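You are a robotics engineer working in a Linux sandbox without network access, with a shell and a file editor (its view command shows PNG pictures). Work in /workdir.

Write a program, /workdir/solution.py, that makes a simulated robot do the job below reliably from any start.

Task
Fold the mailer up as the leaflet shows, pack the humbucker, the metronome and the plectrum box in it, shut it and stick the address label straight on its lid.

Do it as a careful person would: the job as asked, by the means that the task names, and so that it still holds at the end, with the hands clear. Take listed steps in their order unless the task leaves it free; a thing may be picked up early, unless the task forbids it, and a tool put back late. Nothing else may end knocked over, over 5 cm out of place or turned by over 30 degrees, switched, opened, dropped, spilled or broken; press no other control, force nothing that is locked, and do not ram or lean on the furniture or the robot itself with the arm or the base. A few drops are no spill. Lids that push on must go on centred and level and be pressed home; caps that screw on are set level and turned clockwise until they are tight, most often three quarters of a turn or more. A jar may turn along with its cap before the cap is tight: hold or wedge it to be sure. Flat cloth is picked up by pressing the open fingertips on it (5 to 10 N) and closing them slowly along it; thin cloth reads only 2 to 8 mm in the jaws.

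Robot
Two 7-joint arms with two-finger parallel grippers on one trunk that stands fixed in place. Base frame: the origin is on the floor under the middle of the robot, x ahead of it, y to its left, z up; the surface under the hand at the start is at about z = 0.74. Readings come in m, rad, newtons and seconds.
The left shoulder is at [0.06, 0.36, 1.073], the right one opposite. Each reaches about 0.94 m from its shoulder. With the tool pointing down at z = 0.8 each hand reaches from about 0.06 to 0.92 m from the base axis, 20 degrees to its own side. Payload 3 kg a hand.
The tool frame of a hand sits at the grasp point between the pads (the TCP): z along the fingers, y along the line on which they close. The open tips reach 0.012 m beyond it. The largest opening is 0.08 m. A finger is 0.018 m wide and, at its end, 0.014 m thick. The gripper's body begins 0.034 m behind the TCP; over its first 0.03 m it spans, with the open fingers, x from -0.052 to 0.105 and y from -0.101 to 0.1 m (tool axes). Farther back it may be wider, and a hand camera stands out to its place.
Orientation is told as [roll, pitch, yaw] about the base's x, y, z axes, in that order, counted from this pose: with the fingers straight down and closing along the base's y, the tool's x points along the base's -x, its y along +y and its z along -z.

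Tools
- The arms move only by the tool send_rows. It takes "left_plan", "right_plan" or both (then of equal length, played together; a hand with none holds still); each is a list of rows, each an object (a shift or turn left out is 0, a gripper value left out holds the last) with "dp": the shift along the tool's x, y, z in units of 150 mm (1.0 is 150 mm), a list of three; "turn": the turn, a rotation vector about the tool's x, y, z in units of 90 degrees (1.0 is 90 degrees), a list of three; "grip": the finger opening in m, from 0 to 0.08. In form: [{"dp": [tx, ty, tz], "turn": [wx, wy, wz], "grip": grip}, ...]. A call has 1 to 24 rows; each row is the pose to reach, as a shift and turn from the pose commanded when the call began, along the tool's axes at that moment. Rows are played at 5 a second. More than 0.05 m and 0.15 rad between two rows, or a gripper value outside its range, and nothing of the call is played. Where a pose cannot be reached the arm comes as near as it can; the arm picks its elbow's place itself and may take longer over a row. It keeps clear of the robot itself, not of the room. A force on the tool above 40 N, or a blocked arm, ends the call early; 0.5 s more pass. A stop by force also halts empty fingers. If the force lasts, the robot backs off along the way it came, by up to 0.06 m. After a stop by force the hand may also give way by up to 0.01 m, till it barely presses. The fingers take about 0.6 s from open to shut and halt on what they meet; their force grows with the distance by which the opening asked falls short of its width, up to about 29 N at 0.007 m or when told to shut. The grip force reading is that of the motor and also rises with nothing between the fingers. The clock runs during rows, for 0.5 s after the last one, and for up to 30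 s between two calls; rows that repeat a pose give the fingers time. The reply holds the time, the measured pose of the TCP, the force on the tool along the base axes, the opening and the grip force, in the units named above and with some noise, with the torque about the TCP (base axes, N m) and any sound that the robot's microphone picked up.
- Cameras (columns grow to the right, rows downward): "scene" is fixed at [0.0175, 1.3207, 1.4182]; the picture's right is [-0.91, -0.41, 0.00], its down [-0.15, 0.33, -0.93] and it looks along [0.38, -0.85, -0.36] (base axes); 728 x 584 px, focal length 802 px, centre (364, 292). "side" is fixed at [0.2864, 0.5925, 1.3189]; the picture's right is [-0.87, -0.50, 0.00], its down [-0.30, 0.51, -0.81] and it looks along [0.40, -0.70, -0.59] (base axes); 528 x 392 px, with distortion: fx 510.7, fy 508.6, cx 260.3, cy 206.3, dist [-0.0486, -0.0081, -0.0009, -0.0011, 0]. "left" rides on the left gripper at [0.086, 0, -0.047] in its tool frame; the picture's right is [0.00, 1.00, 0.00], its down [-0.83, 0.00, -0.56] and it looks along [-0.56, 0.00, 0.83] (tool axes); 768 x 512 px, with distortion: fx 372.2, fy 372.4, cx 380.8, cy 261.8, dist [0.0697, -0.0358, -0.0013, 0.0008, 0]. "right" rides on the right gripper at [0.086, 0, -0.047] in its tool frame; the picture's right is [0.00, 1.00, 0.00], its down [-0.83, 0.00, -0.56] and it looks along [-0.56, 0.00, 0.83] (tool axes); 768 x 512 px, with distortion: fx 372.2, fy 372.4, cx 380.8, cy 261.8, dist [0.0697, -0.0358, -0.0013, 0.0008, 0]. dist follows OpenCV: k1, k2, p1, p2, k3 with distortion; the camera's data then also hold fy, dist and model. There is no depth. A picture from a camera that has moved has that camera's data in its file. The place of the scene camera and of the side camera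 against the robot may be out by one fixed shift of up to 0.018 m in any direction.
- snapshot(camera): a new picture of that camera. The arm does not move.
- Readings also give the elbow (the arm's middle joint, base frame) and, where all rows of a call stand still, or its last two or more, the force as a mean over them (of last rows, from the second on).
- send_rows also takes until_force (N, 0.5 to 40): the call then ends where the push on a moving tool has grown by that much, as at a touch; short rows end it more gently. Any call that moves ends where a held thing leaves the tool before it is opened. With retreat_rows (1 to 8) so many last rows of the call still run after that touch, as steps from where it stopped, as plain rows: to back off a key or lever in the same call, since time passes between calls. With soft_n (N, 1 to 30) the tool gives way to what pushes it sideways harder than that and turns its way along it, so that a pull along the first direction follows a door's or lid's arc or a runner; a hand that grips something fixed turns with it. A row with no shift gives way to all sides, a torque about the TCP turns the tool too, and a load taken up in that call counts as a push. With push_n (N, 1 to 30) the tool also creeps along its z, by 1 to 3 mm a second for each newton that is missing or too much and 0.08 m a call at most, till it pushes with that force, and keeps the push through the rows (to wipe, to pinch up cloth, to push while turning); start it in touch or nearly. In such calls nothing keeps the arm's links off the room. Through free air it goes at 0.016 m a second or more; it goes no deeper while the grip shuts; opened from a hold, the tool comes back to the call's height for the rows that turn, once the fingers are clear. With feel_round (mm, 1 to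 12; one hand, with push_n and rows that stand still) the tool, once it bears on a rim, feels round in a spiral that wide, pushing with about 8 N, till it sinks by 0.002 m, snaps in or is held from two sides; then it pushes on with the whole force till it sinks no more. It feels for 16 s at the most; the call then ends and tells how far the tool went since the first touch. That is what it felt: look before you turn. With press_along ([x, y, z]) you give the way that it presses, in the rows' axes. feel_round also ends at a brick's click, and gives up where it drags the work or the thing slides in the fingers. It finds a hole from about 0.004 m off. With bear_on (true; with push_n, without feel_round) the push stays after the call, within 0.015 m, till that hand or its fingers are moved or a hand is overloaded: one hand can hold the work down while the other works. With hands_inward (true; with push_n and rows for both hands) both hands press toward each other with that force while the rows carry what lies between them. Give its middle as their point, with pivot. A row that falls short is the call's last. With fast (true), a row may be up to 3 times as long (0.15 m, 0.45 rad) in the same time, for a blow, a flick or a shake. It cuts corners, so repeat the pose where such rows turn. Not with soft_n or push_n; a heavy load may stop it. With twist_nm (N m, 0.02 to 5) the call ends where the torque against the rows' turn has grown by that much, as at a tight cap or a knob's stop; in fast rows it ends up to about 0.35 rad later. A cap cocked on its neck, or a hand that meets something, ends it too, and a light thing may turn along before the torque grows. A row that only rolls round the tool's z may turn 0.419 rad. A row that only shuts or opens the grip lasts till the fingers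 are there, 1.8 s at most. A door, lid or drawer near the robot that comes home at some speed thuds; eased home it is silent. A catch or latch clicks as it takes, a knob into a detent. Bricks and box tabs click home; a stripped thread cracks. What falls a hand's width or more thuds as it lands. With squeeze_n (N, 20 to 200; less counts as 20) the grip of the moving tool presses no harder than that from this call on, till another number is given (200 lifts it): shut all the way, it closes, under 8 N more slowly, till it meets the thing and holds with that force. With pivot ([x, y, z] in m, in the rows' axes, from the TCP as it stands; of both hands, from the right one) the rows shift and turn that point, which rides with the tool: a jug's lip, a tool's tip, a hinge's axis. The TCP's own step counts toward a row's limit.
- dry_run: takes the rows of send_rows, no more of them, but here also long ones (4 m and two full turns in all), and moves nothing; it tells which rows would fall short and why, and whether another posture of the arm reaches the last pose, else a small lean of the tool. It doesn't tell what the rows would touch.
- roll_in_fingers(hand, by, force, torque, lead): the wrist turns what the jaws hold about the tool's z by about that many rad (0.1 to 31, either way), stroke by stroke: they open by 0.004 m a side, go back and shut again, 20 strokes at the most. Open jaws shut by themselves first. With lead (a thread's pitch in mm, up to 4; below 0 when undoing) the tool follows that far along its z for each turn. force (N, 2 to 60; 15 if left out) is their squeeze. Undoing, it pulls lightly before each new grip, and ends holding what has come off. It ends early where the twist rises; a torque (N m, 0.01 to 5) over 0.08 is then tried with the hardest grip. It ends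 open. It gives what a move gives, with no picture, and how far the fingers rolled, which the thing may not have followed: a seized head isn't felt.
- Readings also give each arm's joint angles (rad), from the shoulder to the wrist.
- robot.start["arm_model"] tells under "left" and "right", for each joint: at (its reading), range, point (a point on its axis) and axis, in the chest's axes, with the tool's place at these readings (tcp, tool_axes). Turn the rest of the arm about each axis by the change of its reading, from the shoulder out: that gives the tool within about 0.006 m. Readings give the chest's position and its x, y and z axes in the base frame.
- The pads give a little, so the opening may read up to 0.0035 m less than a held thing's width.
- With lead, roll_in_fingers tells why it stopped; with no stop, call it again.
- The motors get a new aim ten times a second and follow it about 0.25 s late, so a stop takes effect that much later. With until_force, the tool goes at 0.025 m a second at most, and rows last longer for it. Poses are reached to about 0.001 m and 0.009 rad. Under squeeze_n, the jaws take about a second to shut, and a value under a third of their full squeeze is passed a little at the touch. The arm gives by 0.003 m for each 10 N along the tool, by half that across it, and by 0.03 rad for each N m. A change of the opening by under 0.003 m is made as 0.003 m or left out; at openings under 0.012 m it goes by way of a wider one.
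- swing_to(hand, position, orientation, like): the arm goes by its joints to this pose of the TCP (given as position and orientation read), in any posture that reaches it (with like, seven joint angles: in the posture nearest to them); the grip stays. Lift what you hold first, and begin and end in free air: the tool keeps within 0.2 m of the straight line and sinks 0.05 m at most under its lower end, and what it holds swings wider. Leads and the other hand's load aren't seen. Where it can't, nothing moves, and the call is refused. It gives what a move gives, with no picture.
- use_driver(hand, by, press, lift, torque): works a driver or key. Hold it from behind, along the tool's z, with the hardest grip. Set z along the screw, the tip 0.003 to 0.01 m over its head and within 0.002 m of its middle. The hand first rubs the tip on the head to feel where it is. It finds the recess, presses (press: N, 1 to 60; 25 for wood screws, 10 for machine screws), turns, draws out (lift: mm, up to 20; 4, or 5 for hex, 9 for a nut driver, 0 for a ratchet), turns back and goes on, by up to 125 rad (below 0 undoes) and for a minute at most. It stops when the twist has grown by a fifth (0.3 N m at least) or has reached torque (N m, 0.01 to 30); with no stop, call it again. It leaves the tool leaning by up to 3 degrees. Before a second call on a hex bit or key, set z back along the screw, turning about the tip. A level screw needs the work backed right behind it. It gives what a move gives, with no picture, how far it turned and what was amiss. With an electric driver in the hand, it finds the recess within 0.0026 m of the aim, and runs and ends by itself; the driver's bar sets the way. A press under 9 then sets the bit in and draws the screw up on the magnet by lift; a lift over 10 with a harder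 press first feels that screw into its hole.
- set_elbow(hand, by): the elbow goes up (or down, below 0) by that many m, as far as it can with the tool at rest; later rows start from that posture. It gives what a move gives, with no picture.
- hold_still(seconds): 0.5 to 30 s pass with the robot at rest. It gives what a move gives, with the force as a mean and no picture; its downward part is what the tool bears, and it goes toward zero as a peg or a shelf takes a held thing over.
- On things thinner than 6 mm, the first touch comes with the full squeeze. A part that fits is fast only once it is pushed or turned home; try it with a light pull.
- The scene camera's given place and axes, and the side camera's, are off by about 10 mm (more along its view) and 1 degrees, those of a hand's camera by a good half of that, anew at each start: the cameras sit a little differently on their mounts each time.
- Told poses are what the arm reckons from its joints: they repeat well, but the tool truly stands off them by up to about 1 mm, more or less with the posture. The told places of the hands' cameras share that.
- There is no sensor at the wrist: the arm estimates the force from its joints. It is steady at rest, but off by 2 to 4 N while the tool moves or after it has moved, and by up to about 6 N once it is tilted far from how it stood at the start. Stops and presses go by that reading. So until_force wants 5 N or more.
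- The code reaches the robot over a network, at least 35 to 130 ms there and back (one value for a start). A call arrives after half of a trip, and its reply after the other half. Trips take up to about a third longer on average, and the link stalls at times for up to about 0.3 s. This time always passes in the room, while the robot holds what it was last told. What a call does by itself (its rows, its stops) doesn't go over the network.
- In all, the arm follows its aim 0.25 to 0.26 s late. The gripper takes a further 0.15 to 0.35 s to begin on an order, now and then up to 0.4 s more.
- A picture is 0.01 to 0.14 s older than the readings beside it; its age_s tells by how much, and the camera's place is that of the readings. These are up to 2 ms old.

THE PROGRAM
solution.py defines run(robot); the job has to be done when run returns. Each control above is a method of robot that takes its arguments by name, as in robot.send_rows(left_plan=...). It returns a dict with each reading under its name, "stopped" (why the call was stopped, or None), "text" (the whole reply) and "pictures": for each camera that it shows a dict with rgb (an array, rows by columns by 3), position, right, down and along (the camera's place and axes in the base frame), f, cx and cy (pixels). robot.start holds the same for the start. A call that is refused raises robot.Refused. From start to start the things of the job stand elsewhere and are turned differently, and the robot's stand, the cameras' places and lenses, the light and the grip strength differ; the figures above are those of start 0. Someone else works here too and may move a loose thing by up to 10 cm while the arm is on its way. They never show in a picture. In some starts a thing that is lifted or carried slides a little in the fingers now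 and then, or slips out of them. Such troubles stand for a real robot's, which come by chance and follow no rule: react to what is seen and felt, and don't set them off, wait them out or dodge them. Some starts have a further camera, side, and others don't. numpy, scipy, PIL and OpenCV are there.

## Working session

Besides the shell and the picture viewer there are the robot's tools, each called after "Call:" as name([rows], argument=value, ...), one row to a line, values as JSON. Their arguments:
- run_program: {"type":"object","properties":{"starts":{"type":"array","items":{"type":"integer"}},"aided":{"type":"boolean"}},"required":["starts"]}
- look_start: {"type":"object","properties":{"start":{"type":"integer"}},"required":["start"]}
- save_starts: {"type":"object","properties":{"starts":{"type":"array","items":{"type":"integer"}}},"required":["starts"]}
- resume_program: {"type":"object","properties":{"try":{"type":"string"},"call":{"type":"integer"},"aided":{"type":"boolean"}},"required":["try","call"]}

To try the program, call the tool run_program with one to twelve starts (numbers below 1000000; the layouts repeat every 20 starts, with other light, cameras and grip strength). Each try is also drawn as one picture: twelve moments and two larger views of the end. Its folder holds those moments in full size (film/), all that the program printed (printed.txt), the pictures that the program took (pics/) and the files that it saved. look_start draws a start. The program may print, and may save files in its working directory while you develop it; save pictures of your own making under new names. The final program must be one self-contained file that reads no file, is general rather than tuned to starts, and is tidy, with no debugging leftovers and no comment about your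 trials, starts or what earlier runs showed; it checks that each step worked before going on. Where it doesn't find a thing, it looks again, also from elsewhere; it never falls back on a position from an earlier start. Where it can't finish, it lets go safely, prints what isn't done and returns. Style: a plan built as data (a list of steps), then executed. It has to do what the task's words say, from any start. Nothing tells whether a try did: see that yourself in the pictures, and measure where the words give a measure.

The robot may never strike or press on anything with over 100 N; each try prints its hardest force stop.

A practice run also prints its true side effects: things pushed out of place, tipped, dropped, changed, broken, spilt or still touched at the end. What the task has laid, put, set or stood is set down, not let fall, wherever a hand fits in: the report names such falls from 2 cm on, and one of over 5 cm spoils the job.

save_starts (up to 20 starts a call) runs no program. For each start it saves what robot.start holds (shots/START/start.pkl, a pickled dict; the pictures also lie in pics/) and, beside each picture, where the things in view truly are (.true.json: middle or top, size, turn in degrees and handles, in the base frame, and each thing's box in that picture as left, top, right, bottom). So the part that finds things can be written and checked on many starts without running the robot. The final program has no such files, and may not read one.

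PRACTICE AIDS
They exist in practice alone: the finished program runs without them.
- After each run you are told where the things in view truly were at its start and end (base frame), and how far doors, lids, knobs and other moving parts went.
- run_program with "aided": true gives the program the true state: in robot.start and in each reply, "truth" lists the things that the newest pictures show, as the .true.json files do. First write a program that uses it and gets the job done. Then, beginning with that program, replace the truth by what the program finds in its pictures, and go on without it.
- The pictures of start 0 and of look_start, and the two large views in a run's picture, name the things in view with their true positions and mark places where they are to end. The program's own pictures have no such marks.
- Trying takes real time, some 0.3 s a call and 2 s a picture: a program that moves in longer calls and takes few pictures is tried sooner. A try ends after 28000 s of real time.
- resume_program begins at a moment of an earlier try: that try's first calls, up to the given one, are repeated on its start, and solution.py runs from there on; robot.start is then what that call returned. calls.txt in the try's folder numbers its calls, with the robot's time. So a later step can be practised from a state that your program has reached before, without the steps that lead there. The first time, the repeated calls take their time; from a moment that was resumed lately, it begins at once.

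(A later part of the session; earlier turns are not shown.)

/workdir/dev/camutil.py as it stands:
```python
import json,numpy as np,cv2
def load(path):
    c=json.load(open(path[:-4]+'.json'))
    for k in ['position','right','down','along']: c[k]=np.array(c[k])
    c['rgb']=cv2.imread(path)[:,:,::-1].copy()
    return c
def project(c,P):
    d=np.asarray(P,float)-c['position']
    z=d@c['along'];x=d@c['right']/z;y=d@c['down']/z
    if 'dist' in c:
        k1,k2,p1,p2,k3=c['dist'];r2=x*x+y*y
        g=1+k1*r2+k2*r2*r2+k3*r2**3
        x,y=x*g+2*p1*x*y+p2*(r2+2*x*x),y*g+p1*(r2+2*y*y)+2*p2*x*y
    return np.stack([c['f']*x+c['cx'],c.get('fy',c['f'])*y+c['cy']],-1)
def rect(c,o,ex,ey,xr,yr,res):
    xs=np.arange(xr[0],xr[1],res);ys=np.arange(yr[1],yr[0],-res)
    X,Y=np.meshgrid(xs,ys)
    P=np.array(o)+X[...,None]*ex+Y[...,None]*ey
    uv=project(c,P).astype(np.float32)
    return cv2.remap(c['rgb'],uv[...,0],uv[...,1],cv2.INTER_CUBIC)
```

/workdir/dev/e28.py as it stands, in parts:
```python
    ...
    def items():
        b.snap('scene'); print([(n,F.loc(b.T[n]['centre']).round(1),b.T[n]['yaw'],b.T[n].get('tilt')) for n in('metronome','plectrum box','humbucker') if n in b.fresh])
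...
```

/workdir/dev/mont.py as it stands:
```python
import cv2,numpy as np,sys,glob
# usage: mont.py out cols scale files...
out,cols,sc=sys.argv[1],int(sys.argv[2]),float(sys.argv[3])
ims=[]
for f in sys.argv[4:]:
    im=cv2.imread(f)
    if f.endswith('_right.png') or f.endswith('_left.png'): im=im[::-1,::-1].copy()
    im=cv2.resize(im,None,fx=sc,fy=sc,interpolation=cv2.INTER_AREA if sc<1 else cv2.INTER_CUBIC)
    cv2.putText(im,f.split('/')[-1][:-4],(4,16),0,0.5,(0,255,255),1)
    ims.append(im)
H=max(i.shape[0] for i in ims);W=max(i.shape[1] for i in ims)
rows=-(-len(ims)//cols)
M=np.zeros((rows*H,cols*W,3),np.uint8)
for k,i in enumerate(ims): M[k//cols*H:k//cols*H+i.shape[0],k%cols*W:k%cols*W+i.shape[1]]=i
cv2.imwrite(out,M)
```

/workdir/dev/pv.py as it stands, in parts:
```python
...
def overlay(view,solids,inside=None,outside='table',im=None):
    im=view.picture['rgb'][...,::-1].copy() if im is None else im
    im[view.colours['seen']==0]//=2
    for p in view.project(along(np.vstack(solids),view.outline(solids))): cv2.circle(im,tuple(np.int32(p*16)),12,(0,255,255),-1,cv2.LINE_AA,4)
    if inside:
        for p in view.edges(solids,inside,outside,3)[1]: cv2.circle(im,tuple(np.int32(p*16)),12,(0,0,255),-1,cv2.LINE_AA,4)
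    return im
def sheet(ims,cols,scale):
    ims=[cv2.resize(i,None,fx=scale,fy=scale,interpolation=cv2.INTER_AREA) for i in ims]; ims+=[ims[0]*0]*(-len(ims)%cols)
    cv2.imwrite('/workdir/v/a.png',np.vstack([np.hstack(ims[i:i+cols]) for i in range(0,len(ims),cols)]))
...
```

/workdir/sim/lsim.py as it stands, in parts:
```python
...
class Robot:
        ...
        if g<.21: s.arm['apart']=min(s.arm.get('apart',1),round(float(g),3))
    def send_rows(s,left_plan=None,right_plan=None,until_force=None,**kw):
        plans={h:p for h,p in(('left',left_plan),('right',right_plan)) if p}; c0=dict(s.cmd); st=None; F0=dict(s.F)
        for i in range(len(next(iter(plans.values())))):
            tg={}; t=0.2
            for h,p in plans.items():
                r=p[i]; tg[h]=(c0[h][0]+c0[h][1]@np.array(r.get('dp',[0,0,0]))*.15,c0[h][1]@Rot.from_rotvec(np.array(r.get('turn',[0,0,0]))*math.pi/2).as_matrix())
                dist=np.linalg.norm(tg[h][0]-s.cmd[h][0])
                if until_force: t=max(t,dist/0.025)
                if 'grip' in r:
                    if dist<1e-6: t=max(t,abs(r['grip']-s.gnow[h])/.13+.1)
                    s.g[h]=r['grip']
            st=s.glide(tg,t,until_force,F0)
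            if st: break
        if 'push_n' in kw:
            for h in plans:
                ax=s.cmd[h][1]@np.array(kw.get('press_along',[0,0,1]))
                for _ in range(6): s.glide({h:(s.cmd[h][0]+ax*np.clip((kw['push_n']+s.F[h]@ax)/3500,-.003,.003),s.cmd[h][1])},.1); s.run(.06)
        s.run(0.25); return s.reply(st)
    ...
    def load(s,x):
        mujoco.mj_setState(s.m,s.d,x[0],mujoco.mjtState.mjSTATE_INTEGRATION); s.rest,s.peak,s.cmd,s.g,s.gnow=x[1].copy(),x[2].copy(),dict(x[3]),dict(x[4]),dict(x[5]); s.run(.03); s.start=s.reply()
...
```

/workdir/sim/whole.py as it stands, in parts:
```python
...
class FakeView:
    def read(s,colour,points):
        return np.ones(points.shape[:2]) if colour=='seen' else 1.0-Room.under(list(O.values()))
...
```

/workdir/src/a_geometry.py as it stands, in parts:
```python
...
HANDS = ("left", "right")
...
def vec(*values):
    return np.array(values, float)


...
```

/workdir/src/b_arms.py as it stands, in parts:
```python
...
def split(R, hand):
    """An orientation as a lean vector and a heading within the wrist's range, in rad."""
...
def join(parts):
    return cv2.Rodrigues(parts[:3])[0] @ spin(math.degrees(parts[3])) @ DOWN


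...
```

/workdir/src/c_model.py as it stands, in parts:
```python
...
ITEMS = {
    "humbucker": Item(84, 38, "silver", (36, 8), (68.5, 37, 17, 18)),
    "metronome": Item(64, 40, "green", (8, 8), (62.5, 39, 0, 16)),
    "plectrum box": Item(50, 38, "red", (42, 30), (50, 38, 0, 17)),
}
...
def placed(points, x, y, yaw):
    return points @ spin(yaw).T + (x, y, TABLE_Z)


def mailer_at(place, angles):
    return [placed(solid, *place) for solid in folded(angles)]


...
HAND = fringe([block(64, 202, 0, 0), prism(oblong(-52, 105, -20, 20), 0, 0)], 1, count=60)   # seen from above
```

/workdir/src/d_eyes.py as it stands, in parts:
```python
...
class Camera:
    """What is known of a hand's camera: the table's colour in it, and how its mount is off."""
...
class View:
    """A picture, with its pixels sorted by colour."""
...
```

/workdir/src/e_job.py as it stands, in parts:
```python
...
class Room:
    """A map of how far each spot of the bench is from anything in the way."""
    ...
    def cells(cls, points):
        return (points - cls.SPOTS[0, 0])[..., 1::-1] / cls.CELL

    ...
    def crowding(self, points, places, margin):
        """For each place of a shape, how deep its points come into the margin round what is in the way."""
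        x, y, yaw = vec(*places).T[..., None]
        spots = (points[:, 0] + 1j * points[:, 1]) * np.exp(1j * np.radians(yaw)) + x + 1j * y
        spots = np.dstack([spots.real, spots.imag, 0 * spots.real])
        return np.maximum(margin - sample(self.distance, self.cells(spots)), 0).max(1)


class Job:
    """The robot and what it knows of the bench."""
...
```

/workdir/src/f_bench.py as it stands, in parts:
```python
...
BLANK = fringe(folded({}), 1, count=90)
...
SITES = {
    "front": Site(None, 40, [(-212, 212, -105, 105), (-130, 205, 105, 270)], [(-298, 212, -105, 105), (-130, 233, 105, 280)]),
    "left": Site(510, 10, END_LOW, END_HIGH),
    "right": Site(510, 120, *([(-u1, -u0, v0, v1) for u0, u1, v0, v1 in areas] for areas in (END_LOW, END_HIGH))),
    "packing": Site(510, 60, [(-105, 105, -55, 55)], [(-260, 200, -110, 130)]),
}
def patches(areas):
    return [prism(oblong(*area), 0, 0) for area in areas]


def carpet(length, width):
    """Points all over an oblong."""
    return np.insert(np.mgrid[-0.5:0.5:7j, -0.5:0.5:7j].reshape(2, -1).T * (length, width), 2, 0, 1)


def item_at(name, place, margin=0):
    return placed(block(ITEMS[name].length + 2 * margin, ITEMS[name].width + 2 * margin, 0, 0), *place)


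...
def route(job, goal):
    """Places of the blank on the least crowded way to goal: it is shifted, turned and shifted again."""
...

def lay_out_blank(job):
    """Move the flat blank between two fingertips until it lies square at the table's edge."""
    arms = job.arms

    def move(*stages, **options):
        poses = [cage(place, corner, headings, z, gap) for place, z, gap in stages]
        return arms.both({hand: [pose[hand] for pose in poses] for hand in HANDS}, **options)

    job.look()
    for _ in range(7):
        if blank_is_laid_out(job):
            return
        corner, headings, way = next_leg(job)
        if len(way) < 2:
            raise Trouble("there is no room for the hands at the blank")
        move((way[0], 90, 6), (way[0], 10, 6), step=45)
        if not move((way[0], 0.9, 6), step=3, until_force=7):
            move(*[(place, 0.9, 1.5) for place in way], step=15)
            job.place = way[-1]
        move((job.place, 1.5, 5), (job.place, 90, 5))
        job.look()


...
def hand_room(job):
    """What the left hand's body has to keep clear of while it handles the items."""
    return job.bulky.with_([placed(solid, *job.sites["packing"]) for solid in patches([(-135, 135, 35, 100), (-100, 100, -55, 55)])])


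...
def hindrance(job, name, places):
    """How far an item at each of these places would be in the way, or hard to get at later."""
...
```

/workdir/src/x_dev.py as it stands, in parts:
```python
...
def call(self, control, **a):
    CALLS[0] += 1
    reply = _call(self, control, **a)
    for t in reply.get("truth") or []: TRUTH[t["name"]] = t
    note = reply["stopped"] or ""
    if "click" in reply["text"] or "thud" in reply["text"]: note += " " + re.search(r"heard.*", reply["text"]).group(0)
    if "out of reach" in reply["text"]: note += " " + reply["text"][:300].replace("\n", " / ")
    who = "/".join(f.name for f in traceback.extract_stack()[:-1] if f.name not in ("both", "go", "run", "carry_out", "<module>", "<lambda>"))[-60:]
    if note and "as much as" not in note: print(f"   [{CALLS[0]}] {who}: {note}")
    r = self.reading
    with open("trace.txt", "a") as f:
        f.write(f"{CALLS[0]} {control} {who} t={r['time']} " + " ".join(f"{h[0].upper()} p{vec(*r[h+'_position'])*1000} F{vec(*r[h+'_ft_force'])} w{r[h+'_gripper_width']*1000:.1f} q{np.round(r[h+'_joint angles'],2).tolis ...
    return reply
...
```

```bash
cd /workdir; sed -i 's#who = "/".join(f.name for f in traceback.extract_stack()\[:-1\] if f.name not in ("both"#who = "/".join(f.name for f in traceback.extract_stack()[:-1] if f.name not in ("_run_module_as_main", "_run_code", "both"#' src/x_dev.py; sed -n '61,175p' runs/061_start13/trace.txt | sed 's/_run_module_as_main\/_run_code\///; s/  */ /g; s/\[ /[/g' | grep -v 'snapshot\|hold_still' | cut -c1-250 | sed 's/send_rows//; s/lay_out_blank//; s/w[0-9.]* //g' | awk 'NR<=18 || NR%5==0 || NR>58'; cat dev/pv.py
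```

```text
62  /look/views_from t=76.4 L p[515.2 223.3 981.9] F[0.9 1.5 0.7] q[1.12, -0.13, -0.83, 2.42, -0.13, 0.82, -1.18] R p[514.3 -177.7 981.7] F[0.2 0. -0.4] q[0.32, -0.05, 0.06, 2.38, 0.0, 0.82, -1.19] 
66  /move t=81.5 L p[654.9 139. 761.8] F[0.1 0.5 0.2] q[0.94, 0.88, -0.61, 1.8, 0.74, 0.71, -0.09] R p[375.7 -93.4 761.4] F[-0.9 -1. 1.2] q[0.56, 0.38, 0.09, 2.63, -0.23, 0.15, 0.88] 
67  /move t=82.9 L p[655.7 138.4 752.9] F[-1.5 -1.3 0.6] q[0.92, 0.9, -0.6, 1.79, 0.75, 0.7, -0.09] R p[376.2 -93.2 752.7] F[-1.2 -0.9 2.1] q[0.57, 0.4, 0.08, 2.62, -0.24, 0.13, 0.88] 
68  /move t=87.2 L p[489.3 197.8 752.9] F[1. -0.5 0.1] q[1.08, 0.58, -0.56, 2.41, 0.93, 0.37, -0.3] R p[362.2 -119.1 752.5] F[-1.8 -0.9 -0.4] q[0.56, 0.37, 0.06, 2.7, -0.26, 0.08, 0.87] 
69  /move t=88.6 L p[492.8 201.7 842.2] F[-0.4 1.2 0.3] q[1.35, 0.34, -0.91, 2.5, 0.58, 0.5, -0.06] R p[358.2 -122. 841.5] F[-1.3 -0.5 -1. ] q[0.41, 0.04, 0.26, 2.78, -0.03, 0.33, 0.7] 
70  /look/views_from t=92.0 L p[426.5 240.9 981.5] F[-0.4 1.1 0.2] q[1.28, -0.63, -0.99, 2.67, -0.65, 0.96, -0.76] R p[425.4 -159.8 982.5] F[-0.6 -1.3 -1.1] q[0.47, -0.26, 0.04, 2.61, 0.01, 0.79, -1.07] 
74  /move t=97.1 L p[503. 185.3 761.7] F[0.2 1.9 1.5] q[1.17, 0.61, -0.66, 2.36, 0.94, 0.44, -0.28] R p[410.2 -159.1 761.9] F[-0.2 -1.4 -0.3] q[0.42, 0.36, 0.06, 2.66, -0.19, 0.13, 0.67] 
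75  /move t=98.5 L p[503.5 185.9 752.9] F[0.8 -0.4 2.4] q[1.14, 0.63, -0.63, 2.35, 0.97, 0.43, -0.3] R p[410.4 -159.5 752.7] F[0.1 -2.1 0.7] q[0.44, 0.39, 0.04, 2.65, -0.2, 0.11, 0.67] 
76  /move t=100.2 L p[489.8 198.2 753.1] F[-0.4 1.8 1.4] q[1.13, 0.6, -0.61, 2.4, 0.98, 0.39, -0.33] R p[362.6 -118.8 752.9] F[-0.6 -1. 0.2] q[0.61, 0.37, 0.02, 2.7, -0.18, 0.08, 0.81] 
77  /move t=101.6 L p[492.8 201.9 842.1] F[0.9 -0.4 -0.6] q[1.41, 0.38, -0.97, 2.49, 0.65, 0.52, -0.1] R p[358.8 -121.9 840.8] F[0. -0.5 -1. ] q[0.51, 0.04, 0.16, 2.78, -0.03, 0.33, 0.7] 
78  /look/views_from t=105.0 L p[425.6 240.4 982. ] F[-1.5 -0.1 -0.8] q[1.32, -0.66, -1.02, 2.67, -0.68, 0.98, -0.74] R p[425.4 -160.1 982.4] F[-0.8 -1. -0.5] q[0.55, -0.26, -0.04, 2.61, -0.03, 0.8, -1.05] 
82  /move t=110.2 L p[497.1 206.4 761.4] F[0.3 2.4 0.7] q[1.15, 0.6, -0.66, 2.4, 0.98, 0.43, -0.35] R p[372.7 -126.3 761.2] F[-0.3 -1.3 -0.1] q[0.54, 0.34, 0.06, 2.7, -0.19, 0.1, 0.79] 
83  /move t=111.8 L p[497. 205.9 753.3] F[-0.4 0.6 0.2] q[1.13, 0.61, -0.63, 2.39, 1.0, 0.42, -0.37] R p[372.5 -127. 752.6] F[-0.9 -0.5 0.4] q[0.56, 0.38, 0.04, 2.69, -0.2, 0.08, 0.8] stopped in ro4 (right hand): the
84  back_off t=113.1 L p[497.2 205.9 756.2] F[-1.3 0.5 0.1] q[1.13, 0.61, -0.64, 2.39, 0.99, 0.42, -0.36] R p[372.5 -127. 752.8] F[-1. -0.5 0.5] q[0.55, 0.38, 0.04, 2.69, -0.2, 0.08, 0.8] 
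85  back_off t=117.4 L p[496.7 206. 1020.4] F[-2.6 0.9 0.5] q[2.34, 0.42, -2.05, 2.41, 0.45, 0.98, 0.0] R p[372.5 -126.9 752.7] F[-1. -0.5 0.1] q[0.55, 0.38, 0.04, 2.69, -0.2, 0.08, 0.8] 
86  back_off t=118.7 L p[496.8 205.9 1020.2] F[-2.4 0.5 0.4] q[2.34, 0.42, -2.05, 2.41, 0.45, 0.98, 0.0] R p[372.7 -127. 755.3] F[-1. -1.4 -0.9] q[0.55, 0.37, 0.04, 2.7, -0.2, 0.09, 0.79] 
87  back_off t=123.0 L p[496.9 205.9 1020.1] F[-1.7 1. 0.9] q[2.34, 0.42, -2.05, 2.41, 0.45, 0.98, 0.0] R p[372.5 -127.5 1020. ] F[-1.5 -1.4 -0.3] q[0.47, -0.42, 0.18, 2.64, 0.09, 0.92, 0.58] 
88 swing_to back_off/swing t=126.8 L p[450.3 240. 1041.8] F[0.1 0.2 2.5] q[0.55, -0.4, -0.24, 2.56, -0.11, 0.98, 0.39] R p[372.4 -127.4 1019.7] F[-1.1 -1.5 0.5] q[0.46, -0.42, 0.18, 2.64, 0.09, 0.92, 0.58] 
91 swing_to back_off/swing t=130.7 L p[449.9 239.9 1042.2] F[-0.1 0.7 -0.7] q[0.55, -0.4, -0.24, 2.56, -0.11, 0.98, 0.39] R p[450.1 -240.2 1042.2] F[-1.5 -0.6 -0.1] q[0.54, -0.4, -0.24, 2.56, -0.11, 0.98, 0.38] 
100  /move t=144.6 L p[496. 203.6 842.2] F[0.7 0.7 -0.8] q[0.81, 0.22, -0.43, 2.52, 0.22, 0.43, 0.19] R p[373.6 -124.4 841.7] F[-0.4 -1.4 -1.3] q[0.87, 0.06, -0.22, 2.75, 0.03, 0.34, 0.63] 
108  /move t=157.0 L p[492.5 200.6 842.1] F[0.8 -0.3 -0.4] q[0.83, 0.22, -0.44, 2.52, 0.21, 0.43, 0.2] R p[358.5 -121.3 841.4] F[-1.3 -1. -1.3] q[0.92, 0.04, -0.23, 2.78, 0.02, 0.32, 0.66] 
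116  /move t=169.7 L p[492.3 200.5 842.6] F[-1.7 2.5 0.3] q[0.83, 0.22, -0.44, 2.53, 0.22, 0.43, 0.2] R p[357.7 -121.6 841.9] F[-0.6 -1.5 -0.6] q[0.96, 0.03, -0.28, 2.79, 0.03, 0.32, 0.65] 
124  /move t=182.0 L p[492.9 200.5 842.2] F[0.7 1.1 -0.4] q[0.86, 0.22, -0.47, 2.52, 0.23, 0.43, 0.18] R p[357.9 -122. 841.7] F[-0.2 -1.6 -0.6] q[0.99, 0.03, -0.3, 2.79, 0.03, 0.32, 0.66] 
132  /move t=194.3 L p[492.5 201.1 841.8] F[-0.4 1.9 1.3] q[0.87, 0.22, -0.48, 2.53, 0.24, 0.42, 0.18] R p[357.8 -121.6 841.9] F[-0.8 -1.4 -0.6] q[1.09, 0.03, -0.41, 2.79, 0.04, 0.32, 0.65] 
140  /move t=206.8 L p[492.1 201.3 842. ] F[-0.4 0.9 0. ] q[0.89, 0.22, -0.5, 2.52, 0.26, 0.44, 0.17] R p[358.7 -121.3 841.4] F[-1.8 -1.4 -1.5] q[1.17, 0.04, -0.48, 2.78, 0.05, 0.32, 0.64] 
148  /move t=219.4 L p[492.4 200.6 842.3] F[-0.7 -0.1 -0.7] q[0.91, 0.23, -0.52, 2.52, 0.26, 0.43, 0.17] R p[358.2 -121.5 842. ] F[-1.2 -0.6 -0.3] q[1.23, 0.04, -0.54, 2.78, 0.06, 0.32, 0.62] 
158  /move t=231.3 L p[494.5 203.7 753.4] F[-1.3 1.3 0.1] q[0.75, 0.5, -0.3, 2.44, 0.58, 0.26, -0.08] R p[365.5 -123.6 752.6] F[-2.7 -1.9 2.1] q[0.97, 0.39, -0.17, 2.66, 0.69, 0.11, 0.13] 
159  /move t=232.4 L p[489.2 197.8 753.5] F[1.4 1.8 -0.7] q[0.76, 0.49, -0.3, 2.45, 0.58, 0.26, -0.06] R p[362.1 -117.5 752.6] F[-0.1 -1.8 -0.2] q[0.99, 0.39, -0.17, 2.66, 0.68, 0.11, 0.15] 
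160  /move t=233.9 L p[492.2 200.4 842.4] F[1.8 0.9 0.3] q[0.94, 0.23, -0.55, 2.52, 0.29, 0.44, 0.15] R p[358. -121.6 842.1] F[-1.4 -0.3 0. ] q[1.34, 0.04, -0.65, 2.79, 0.09, 0.32, 0.61] 
161  /look/views_from t=237.2 L p[425.3 239.2 981.9] F[0.1 0. 0.5] q[0.92, -0.44, -0.63, 2.7, -0.35, 0.84, -0.99] R p[424.8 -159.9 982.6] F[-2.4 -1. -1.2] q[1.34, -0.4, -0.85, 2.6, -0.39, 0.84, -0.78] 
165  /move t=242.4 L p[494.2 203.4 762.8] F[-0.9 0.8 2.2] q[0.78, 0.47, -0.33, 2.46, 0.55, 0.28, -0.05] R p[365.2 -123.8 762. ] F[-1.2 -1.5 0.9] q[1.06, 0.36, -0.25, 2.67, 0.7, 0.14, 0.13] 
166  /move t=243.7 L p[494.4 204.2 752.8] F[0.3 1.1 -0.1] q[0.75, 0.5, -0.3, 2.44, 0.57, 0.26, -0.07] R p[365.5 -124.1 752.9] F[-0.4 -1.6 1. ] q[1.02, 0.4, -0.2, 2.66, 0.74, 0.12, 0.1] 
167  /move t=244.9 L p[489.4 197.3 753.5] F[0.8 1. 1.6] q[0.77, 0.49, -0.3, 2.45, 0.57, 0.25, -0.06] R p[362.2 -117.3 752.9] F[-1. -2.2 -0.1] q[1.04, 0.4, -0.2, 2.66, 0.74, 0.12, 0.12] 
168  /move t=246.4 L p[492. 200.4 841.9] F[1. -0.5 -0.2] q[0.95, 0.23, -0.55, 2.52, 0.28, 0.43, 0.15] R p[358.3 -121.4 841.7] F[-0.6 -0.9 -0.2] q[1.41, 0.04, -0.72, 2.78, 0.1, 0.32, 0.6] 
169  /look/views_from t=250.7 L p[428.6 237.4 976.7] F[-1.6 0.2 1.3] q[0.94, -0.42, -0.64, 2.7, -0.34, 0.82, -0.93] R p[421. -157.2 973.4] F[-1.9 -2.1 -0.4] q[1.32, -0.37, -0.82, 2.62, -0.38, 0.82, -0.71] stopped in 
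170  back_off t=251.4 L p[428.2 237.2 979.5] F[1.3 0.6 0.4] q[0.94, -0.43, -0.64, 2.69, -0.34, 0.83, -0.93] R p[420.7 -157.4 973.3] F[-2.1 -2.1 -0.3] q[1.32, -0.37, -0.83, 2.62, -0.38, 0.82, -0.71] 
171  back_off t=253.2 L p[428.2 237. 1046.3] F[0.3 0. -1. ] q[0.91, -0.55, -0.56, 2.6, -0.33, 1.04, -0.92] R p[420.8 -157.3 973.3] F[-2. -2.1 0. ] q[1.32, -0.37, -0.82, 2.62, -0.38, 0.82, -0.71] 
172  back_off t=253.9 L p[428.2 237.1 1046.2] F[0.2 0.1 -0.9] q[0.91, -0.55, -0.56, 2.6, -0.33, 1.04, -0.92] R p[420.9 -157.7 976.3] F[-1.7 -1.5 -1.1] q[1.32, -0.37, -0.82, 2.62, -0.38, 0.83, -0.71] 
173  back_off t=256.0 L p[428.3 237.2 1046.2] F[-0.3 0.2 1.6] q[0.91, -0.55, -0.56, 2.6, -0.33, 1.04, -0.92] R p[419.4 -154.2 1000.6] F[-1.4 -0.8 0.2] q[1.2, -0.39, -0.68, 2.58, -0.33, 0.9, -0.74] stopped in ro4 (right hand): t
"""offline perception helpers"""
import sys,glob,json,time,re,os
sys.path.insert(0,'/workdir/dev')
from camutil import load
exec(''.join(open(f'/workdir/src/{n}.py').read() for n in('a_geometry','b_arms','c_model','d_eyes')))
np.set_printoptions(precision=2,suppress=True,linewidth=200)
def truth(n):
    T={}
    for f in glob.glob(f'/workdir/shots/{n%20}/pics/*.true.json'):
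        d=json.load(open(f)); d=d if isinstance(d,list) else d['things']
        for t in d: T[t['name']]=t
    return {k:vec(t['centre'][0]*1000,t['centre'][1]*1000,t.get('yaw',0)) for k,t in T.items() if 'centre' in t}
def views_of(run,opening=80):
    cams={h:Camera(load(f'{run}/pics/000_{h}.png')) for h in HANDS}
    V={os.path.basename(f)[:-4]:View(cams[h],load(f),opening) for h in HANDS for f in sorted(glob.glob(f'{run}/pics/*_{h}.png'))}
    return cams,V
def overlay(view,solids,inside=None,outside='table',im=None):
    im=view.picture['rgb'][...,::-1].copy() if im is None else im
    im[view.colours['seen']==0]//=2
    for p in view.project(along(np.vstack(solids),view.outline(solids))): cv2.circle(im,tuple(np.int32(p*16)),12,(0,255,255),-1,cv2.LINE_AA,4)
    if inside:
        for p in view.edges(solids,inside,outside,3)[1]: cv2.circle(im,tuple(np.int32(p*16)),12,(0,0,255),-1,cv2.LINE_AA,4)
    return im
def sheet(ims,cols,scale):
    ims=[cv2.resize(i,None,fx=scale,fy=scale,interpolation=cv2.INTER_AREA) for i in ims]; ims+=[ims[0]*0]*(-len(ims)%cols)
    cv2.imwrite('/workdir/v/a.png',np.vstack([np.hstack(ims[i:i+cols]) for i in range(0,len(ims),cols)]))
def card_probe(angles):
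    s=folded(angles); return [("card",fringe(s,-10)),("not card",fringe(s,10))]
def calibrated(run,n):
    cams,V=views_of(run); flat=folded({})
    def shape(p):
        cams['left'].error,cams['right'].error=p[3:9],p[9:]
        return [placed(s,*p[:3]) for s in flat]
    v,q=fit(list(V.values()),shape,np.append(truth(n)['mailer']+(3,-3,1),np.zeros(12)),(20,20,10)+MOUNT_SLACK*2,'card',reaches=(24,16,10,6,4,3))
    return cams,{k:View(w.camera,w.picture,80) for k,w in V.items()}
```

```bash
cd /workdir; ls runs/061_start1/pics | grep png | tail -32 | tr '\n' ' '; cat >> dev/pv.py <<'E'
import pickle
def state_views(run,step,names,opening=80):
    st,_=pickle.load(open(f'/workdir/runs/{run}/state{step}.pkl','rb')); cams={}
    for h in HANDS: cams[h]=Camera.__new__(Camera); cams[h].__dict__.update(st['cameras'][h])
    return st,[View(cams[n.split('_')[1]],load(f'/workdir/runs/{run}/pics/{n}.png'),opening) for n in names]
E
grep -n snapshot runs/061_start1/trace.txt | cut -d' ' -f1,3 | tr '\n' ' ' | sed 's/_run_module_as_main\/_run_code\///g'
```

```text
000_left.png 000_right.png 000_scene.png 000_side.png 003_left.png 004_right.png 008_left.png 009_right.png 012_left.png 013_right.png 017_left.png 018_right.png 023_left.png 036_left.png 041_left.png 055_left.png 060_left.png 073_left.png 077_left.png 078_right.png 087_left.png 088_right.png 106_left.png 107_right.png 130_left.png 131_right.png 151_left.png 152_right.png 171_left.png 172_right.png 192_left.png 193_right.png 3:3 survey/views_from/view 4:4 survey/views_from/view 7:7 survey/views_from/view 8:8 survey/views_from/view 11:11 survey/views_from/view 12:12 survey/views_from/view 15:15 survey/views_from/view 16:16 survey/views_from/view 20:20 odule_as_main/_run_code/make_room/pick/sight/views_from/view 31:31 run_module_as_main/_run_code/make_room/sight/views_from/view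 35:35 odule_as_main/_run_code/make_room/pick/sight/views_from/view 46:46 run_module_as_main/_run_code/make_room/sight/views_from/view 50:50 odule_as_main/_run_code/make_room/pick/sight/views_from/view 61:61 run_module_as_main/_run_code/make_room/sight/views_from/view 64:64 _module_as_main/_run_code/lay_out_blank/look/views_from/view 65:65 _module_as_main/_run_code/lay_out_blank/look/views_from/view 72:72 _module_as_main/_run_code/lay_out_blank/look/views_from/view 73:73 _module_as_main/_run_code/lay_out_blank/look/views_from/view 87:87 look/views_from/view 88:88 look/views_from/view 106:106 look/views_from/view 107:107 look/views_from/view 124:124 look/views_from/view 125:125 look/views_from/view 142:142 look/views_from/view 143:143 look/views_from/view 160:160 look/views_from/view 161:161 look/views_from/view 
```

```bash
cd /workdir; sed -n '1,8p;100,112p' runs/061_start1/calls.txt | cut -c1-150; wc -l runs/061_start1/calls.txt; cat > /tmp/o.py <<'E'
exec(open('/workdir/dev/pv.py').read())
st,V=state_views('061_start1',4,['106_left','107_right'])
ims=[overlay(v,mailer_at((528,38,-90),{'back wall':23,'front wall':80}),'card','not card') for v in V]+[overlay(v,mailer_at((528.4,37,-89.6),{'back wall':0,'front wall':112}),'card','not card') for v in V]
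sheet(ims,2,1)
E
python3 /tmp/o.py
```

```text
1 1.8 s send_rows
2 2.8 s hold_still
3 2.8 s snapshot
4 2.9 s snapshot
5 5.0 s send_rows
6 6.1 s hold_still
7 6.1 s snapshot
8 6.2 s snapshot
100 155.9 s send_rows
101 156.7 s send_rows
102 157.7 s hold_still
103 159.0 s send_rows
104 162.5 s send_rows
105 163.6 s hold_still
106 163.6 s snapshot
107 163.7 s snapshot
108 166.4 s send_rows
109 167.8 s send_rows
110 168.9 s send_rows
111 173.8 s send_rows
112 175.1 s send_rows
161 runs/061_start1/calls.txt
```

View /workdir/v/a.png

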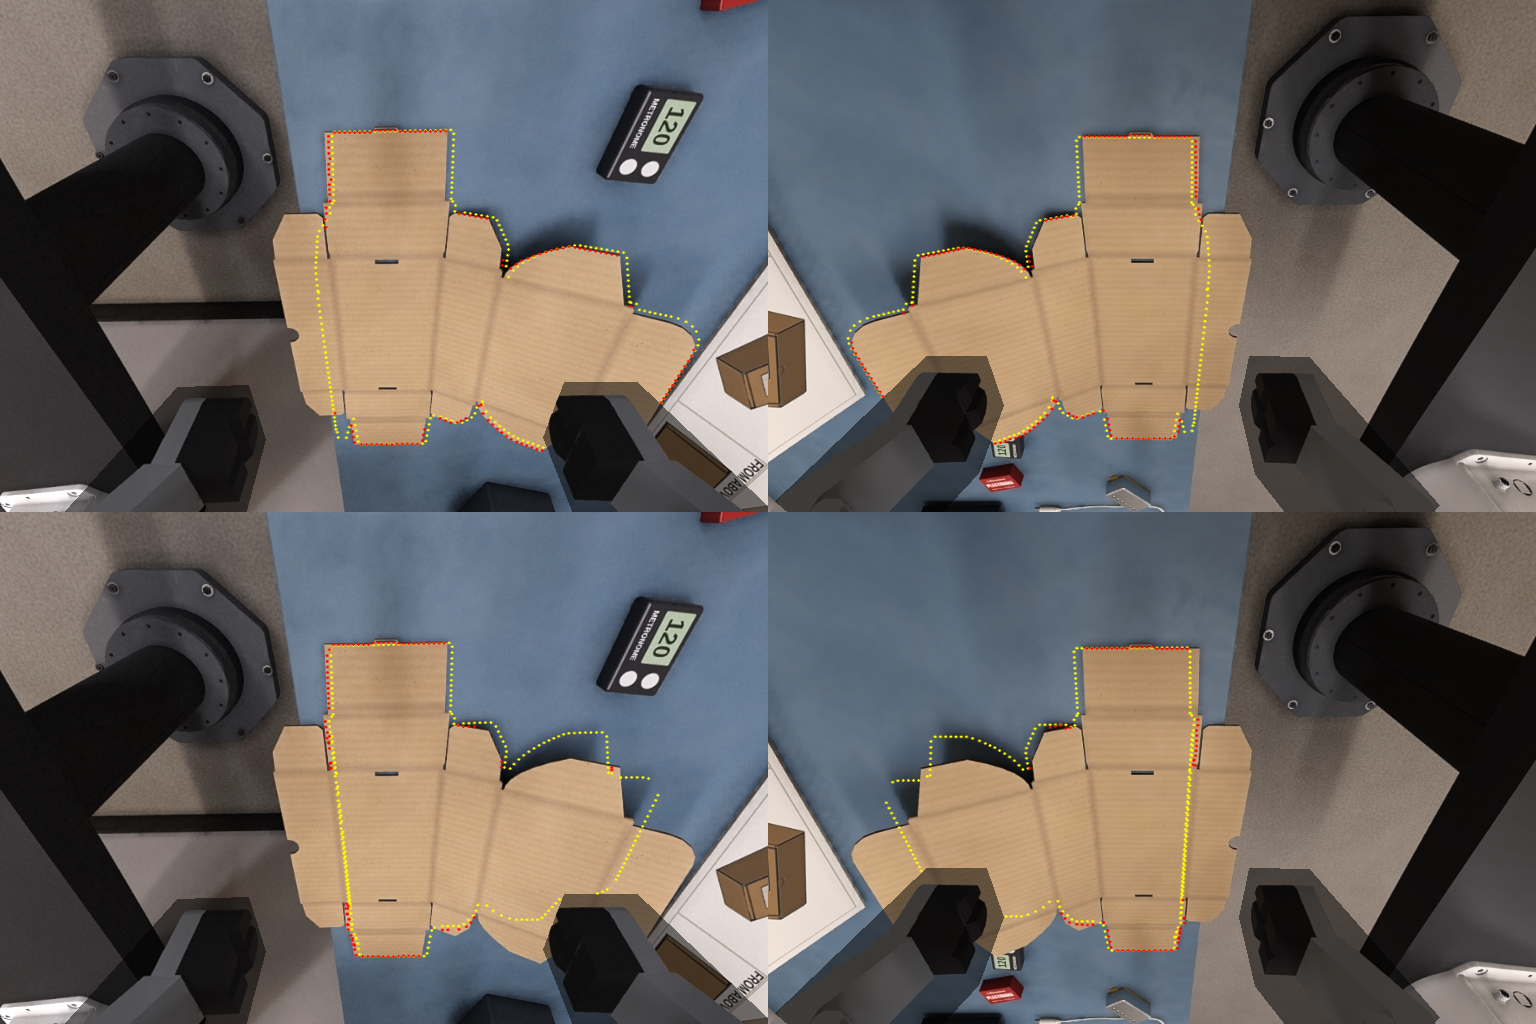

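```bash
cd /workdir; sed -i "s/106_left/130_left/; s/107_right/131_right/; s/^sheet(ims,2,1)/sheet(ims,2,.8)/" /tmp/o.py; python3 /tmp/o.py
```

```text
(no output)
```

View /workdir/v/a.png

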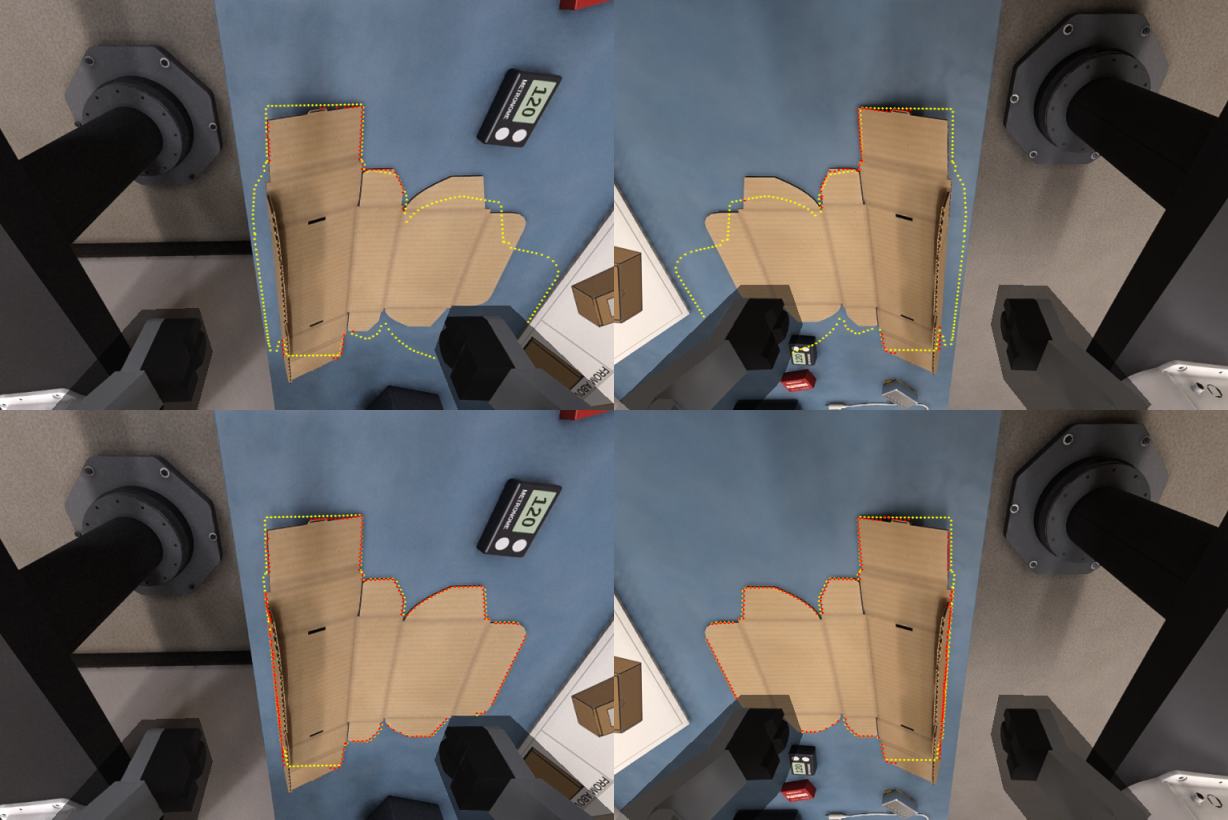

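```bash
cd /workdir; cat > dev/maps.py <<'E'
exec(''.join(open(f).read() for f in sorted(__import__('glob').glob('/workdir/src/[a-f]_*.py'))))
import sys,pickle,glob
ims=[]
for d in sorted(glob.glob(f'/workdir/runs/{sys.argv[1]}_*')):
    s1,_=pickle.load(open(d+'/state1.pkl','rb')); s2,_=pickle.load(open(d+'/state2.pkl','rb'))
    im=np.full(s1['room'].shape+(3,),255,np.uint8); im[s1['room']]=160; im[s1['bulky']]=90; im=cv2.resize(im,None,fx=2,fy=2,interpolation=0)
    def draw(s,c): cv2.polylines(im,[cv2.convexHull(np.int32(Room.cells(s)*2+1))],True,c,1)
    for s in SITES:
        for p in patches(SITES[s].low): draw(placed(p,*s1['sites'][s]),(170,220,170))
    for k in ITEMS: draw(item_at(k,s1['items'][k]),(200,0,200)); draw(item_at(k,s2['items'][k]),(0,0,255))
    cv2.polylines(im,[np.int32(Room.cells(placed(BLANK,*s1['place']))*2+1)],True,(0,110,200),1)
    im=im[40:430,30:670][::-1,::-1].copy(); cv2.putText(im,d[-8:],(5,25),0,.9,(0,0,255),2); ims.append(im)
ims+=[ims[0]*0]*(-len(ims)%2); cv2.imwrite('/workdir/v/a.png',np.vstack([np.hstack(ims[i:i+2]) for i in range(0,len(ims),2)]))
E
python3 dev/maps.py 061; ls runs/061_start5/pics/*left.png | head -12 | tr '\n' ' '; python3 dev/mont.py v/b.png 2 0.7 runs/061_start5/pics/0{03,08,12,17}_left.png
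```

```text
runs/061_start5/pics/000_left.png runs/061_start5/pics/003_left.png runs/061_start5/pics/008_left.png runs/061_start5/pics/012_left.png runs/061_start5/pics/017_left.png runs/061_start5/pics/023_left.png runs/061_start5/pics/037_left.png runs/061_start5/pics/041_left.png runs/061_start5/pics/055_left.png runs/061_start5/pics/060_left.png runs/061_start5/pics/074_left.png runs/061_start5/pics/078_left.png 
```

View /workdir/v/a.png

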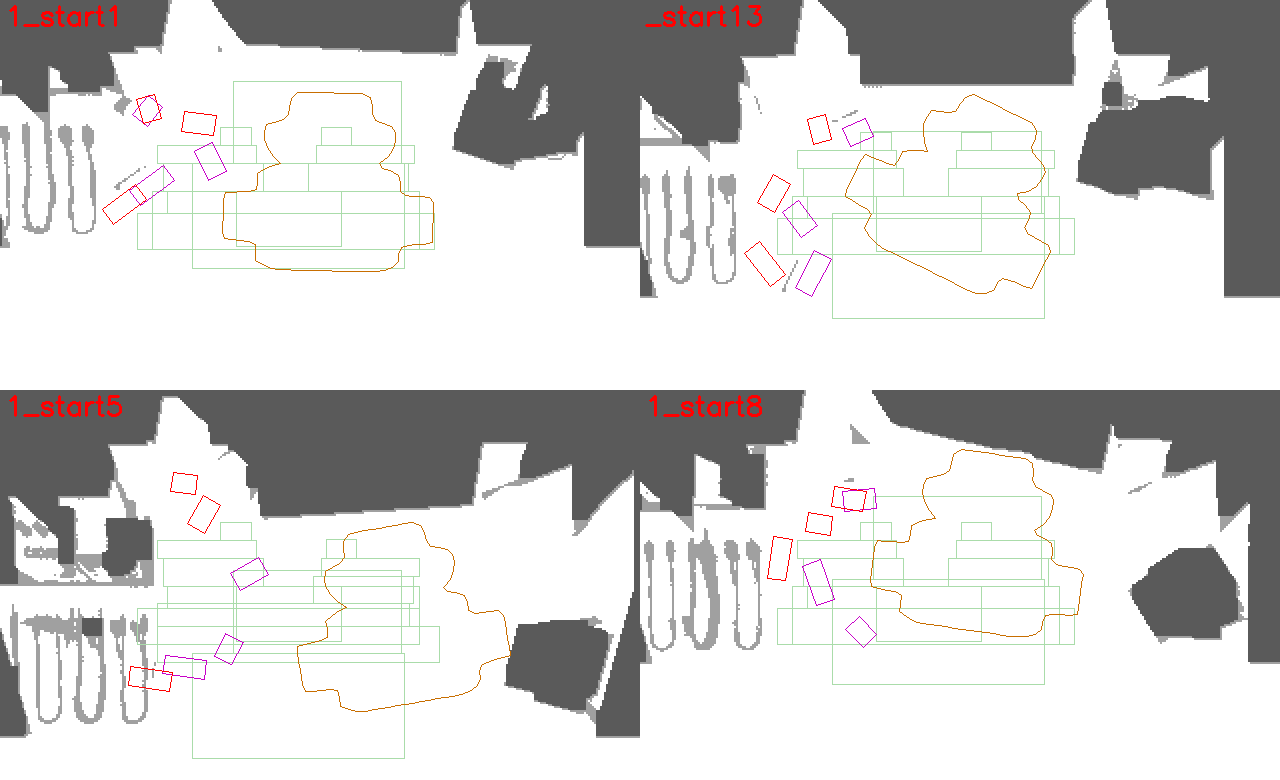

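View /workdir/v/b.png

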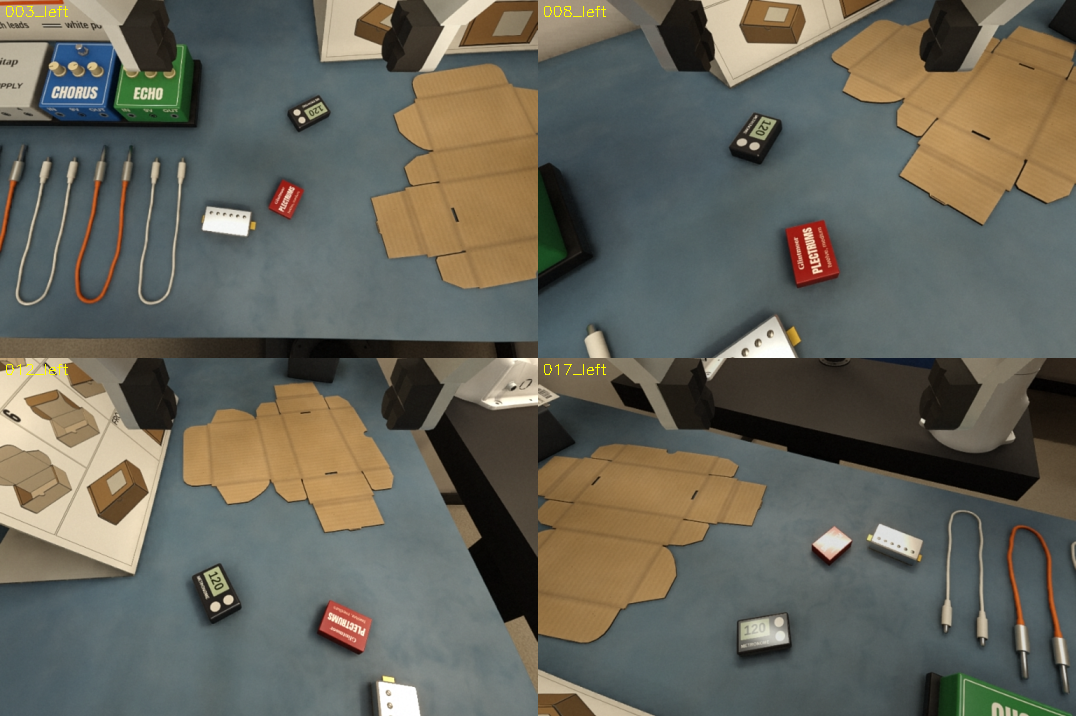

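```bash
cd /workdir; cat > /tmp/p.py <<'E'
exec(''.join(open(f).read() for f in sorted(__import__('glob').glob('/workdir/src/[a-f]_*.py'))))
import pickle; np.set_printoptions(precision=1,suppress=True)
s1,_=pickle.load(open('/workdir/runs/061_start5/state1.pkl','rb')); s2,_=pickle.load(open('/workdir/runs/061_start5/state2.pkl','rb'))
job=Job.__new__(Job); job.__dict__.update(s2); job.room=Room(s2['room']); job.bulky=Room(s2['bulky']); name='humbucker'; job.items[name]=s1['items'][name]; item=ITEMS[name]
places=vec((380,290,-7.5),(380,300,-7.5),(390,290,-7.5),(380,340,-97.5),(780,180,-7.5),(780,180,-97.5))
print(job.sites)
print(hindrance(job,name,places), hand_room(job).crowding(HAND, places + (0, 0, 180), 8), job.room.crowding(carpet(84,38),places,10))
print(route(job,job.sites['front']).round()[::3])
E
python3 /tmp/p.py
```

```text
{'front': array([326.5,  40. , -90. ]), 'left': array([510.,  10., -90.]), 'right': array([475., 110., -90.]), 'packing': array([510.,  60., -90.])}
[28.1 27.2 37.2  0.  69.8 63. ] [ 0.   0.   0.   0.  69.8 63. ] [ 0.   0.   0.  10.4  8.8 18.1]
[[ 433. -155.  -80.]
 [ 428. -114.  -80.]
 [ 424.  -84.  -83.]
 [ 416.  -70.  -90.]
 [ 392.  -40.  -90.]
 [ 367.  -10.  -90.]
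 [ 343.   20.  -90.]]
```

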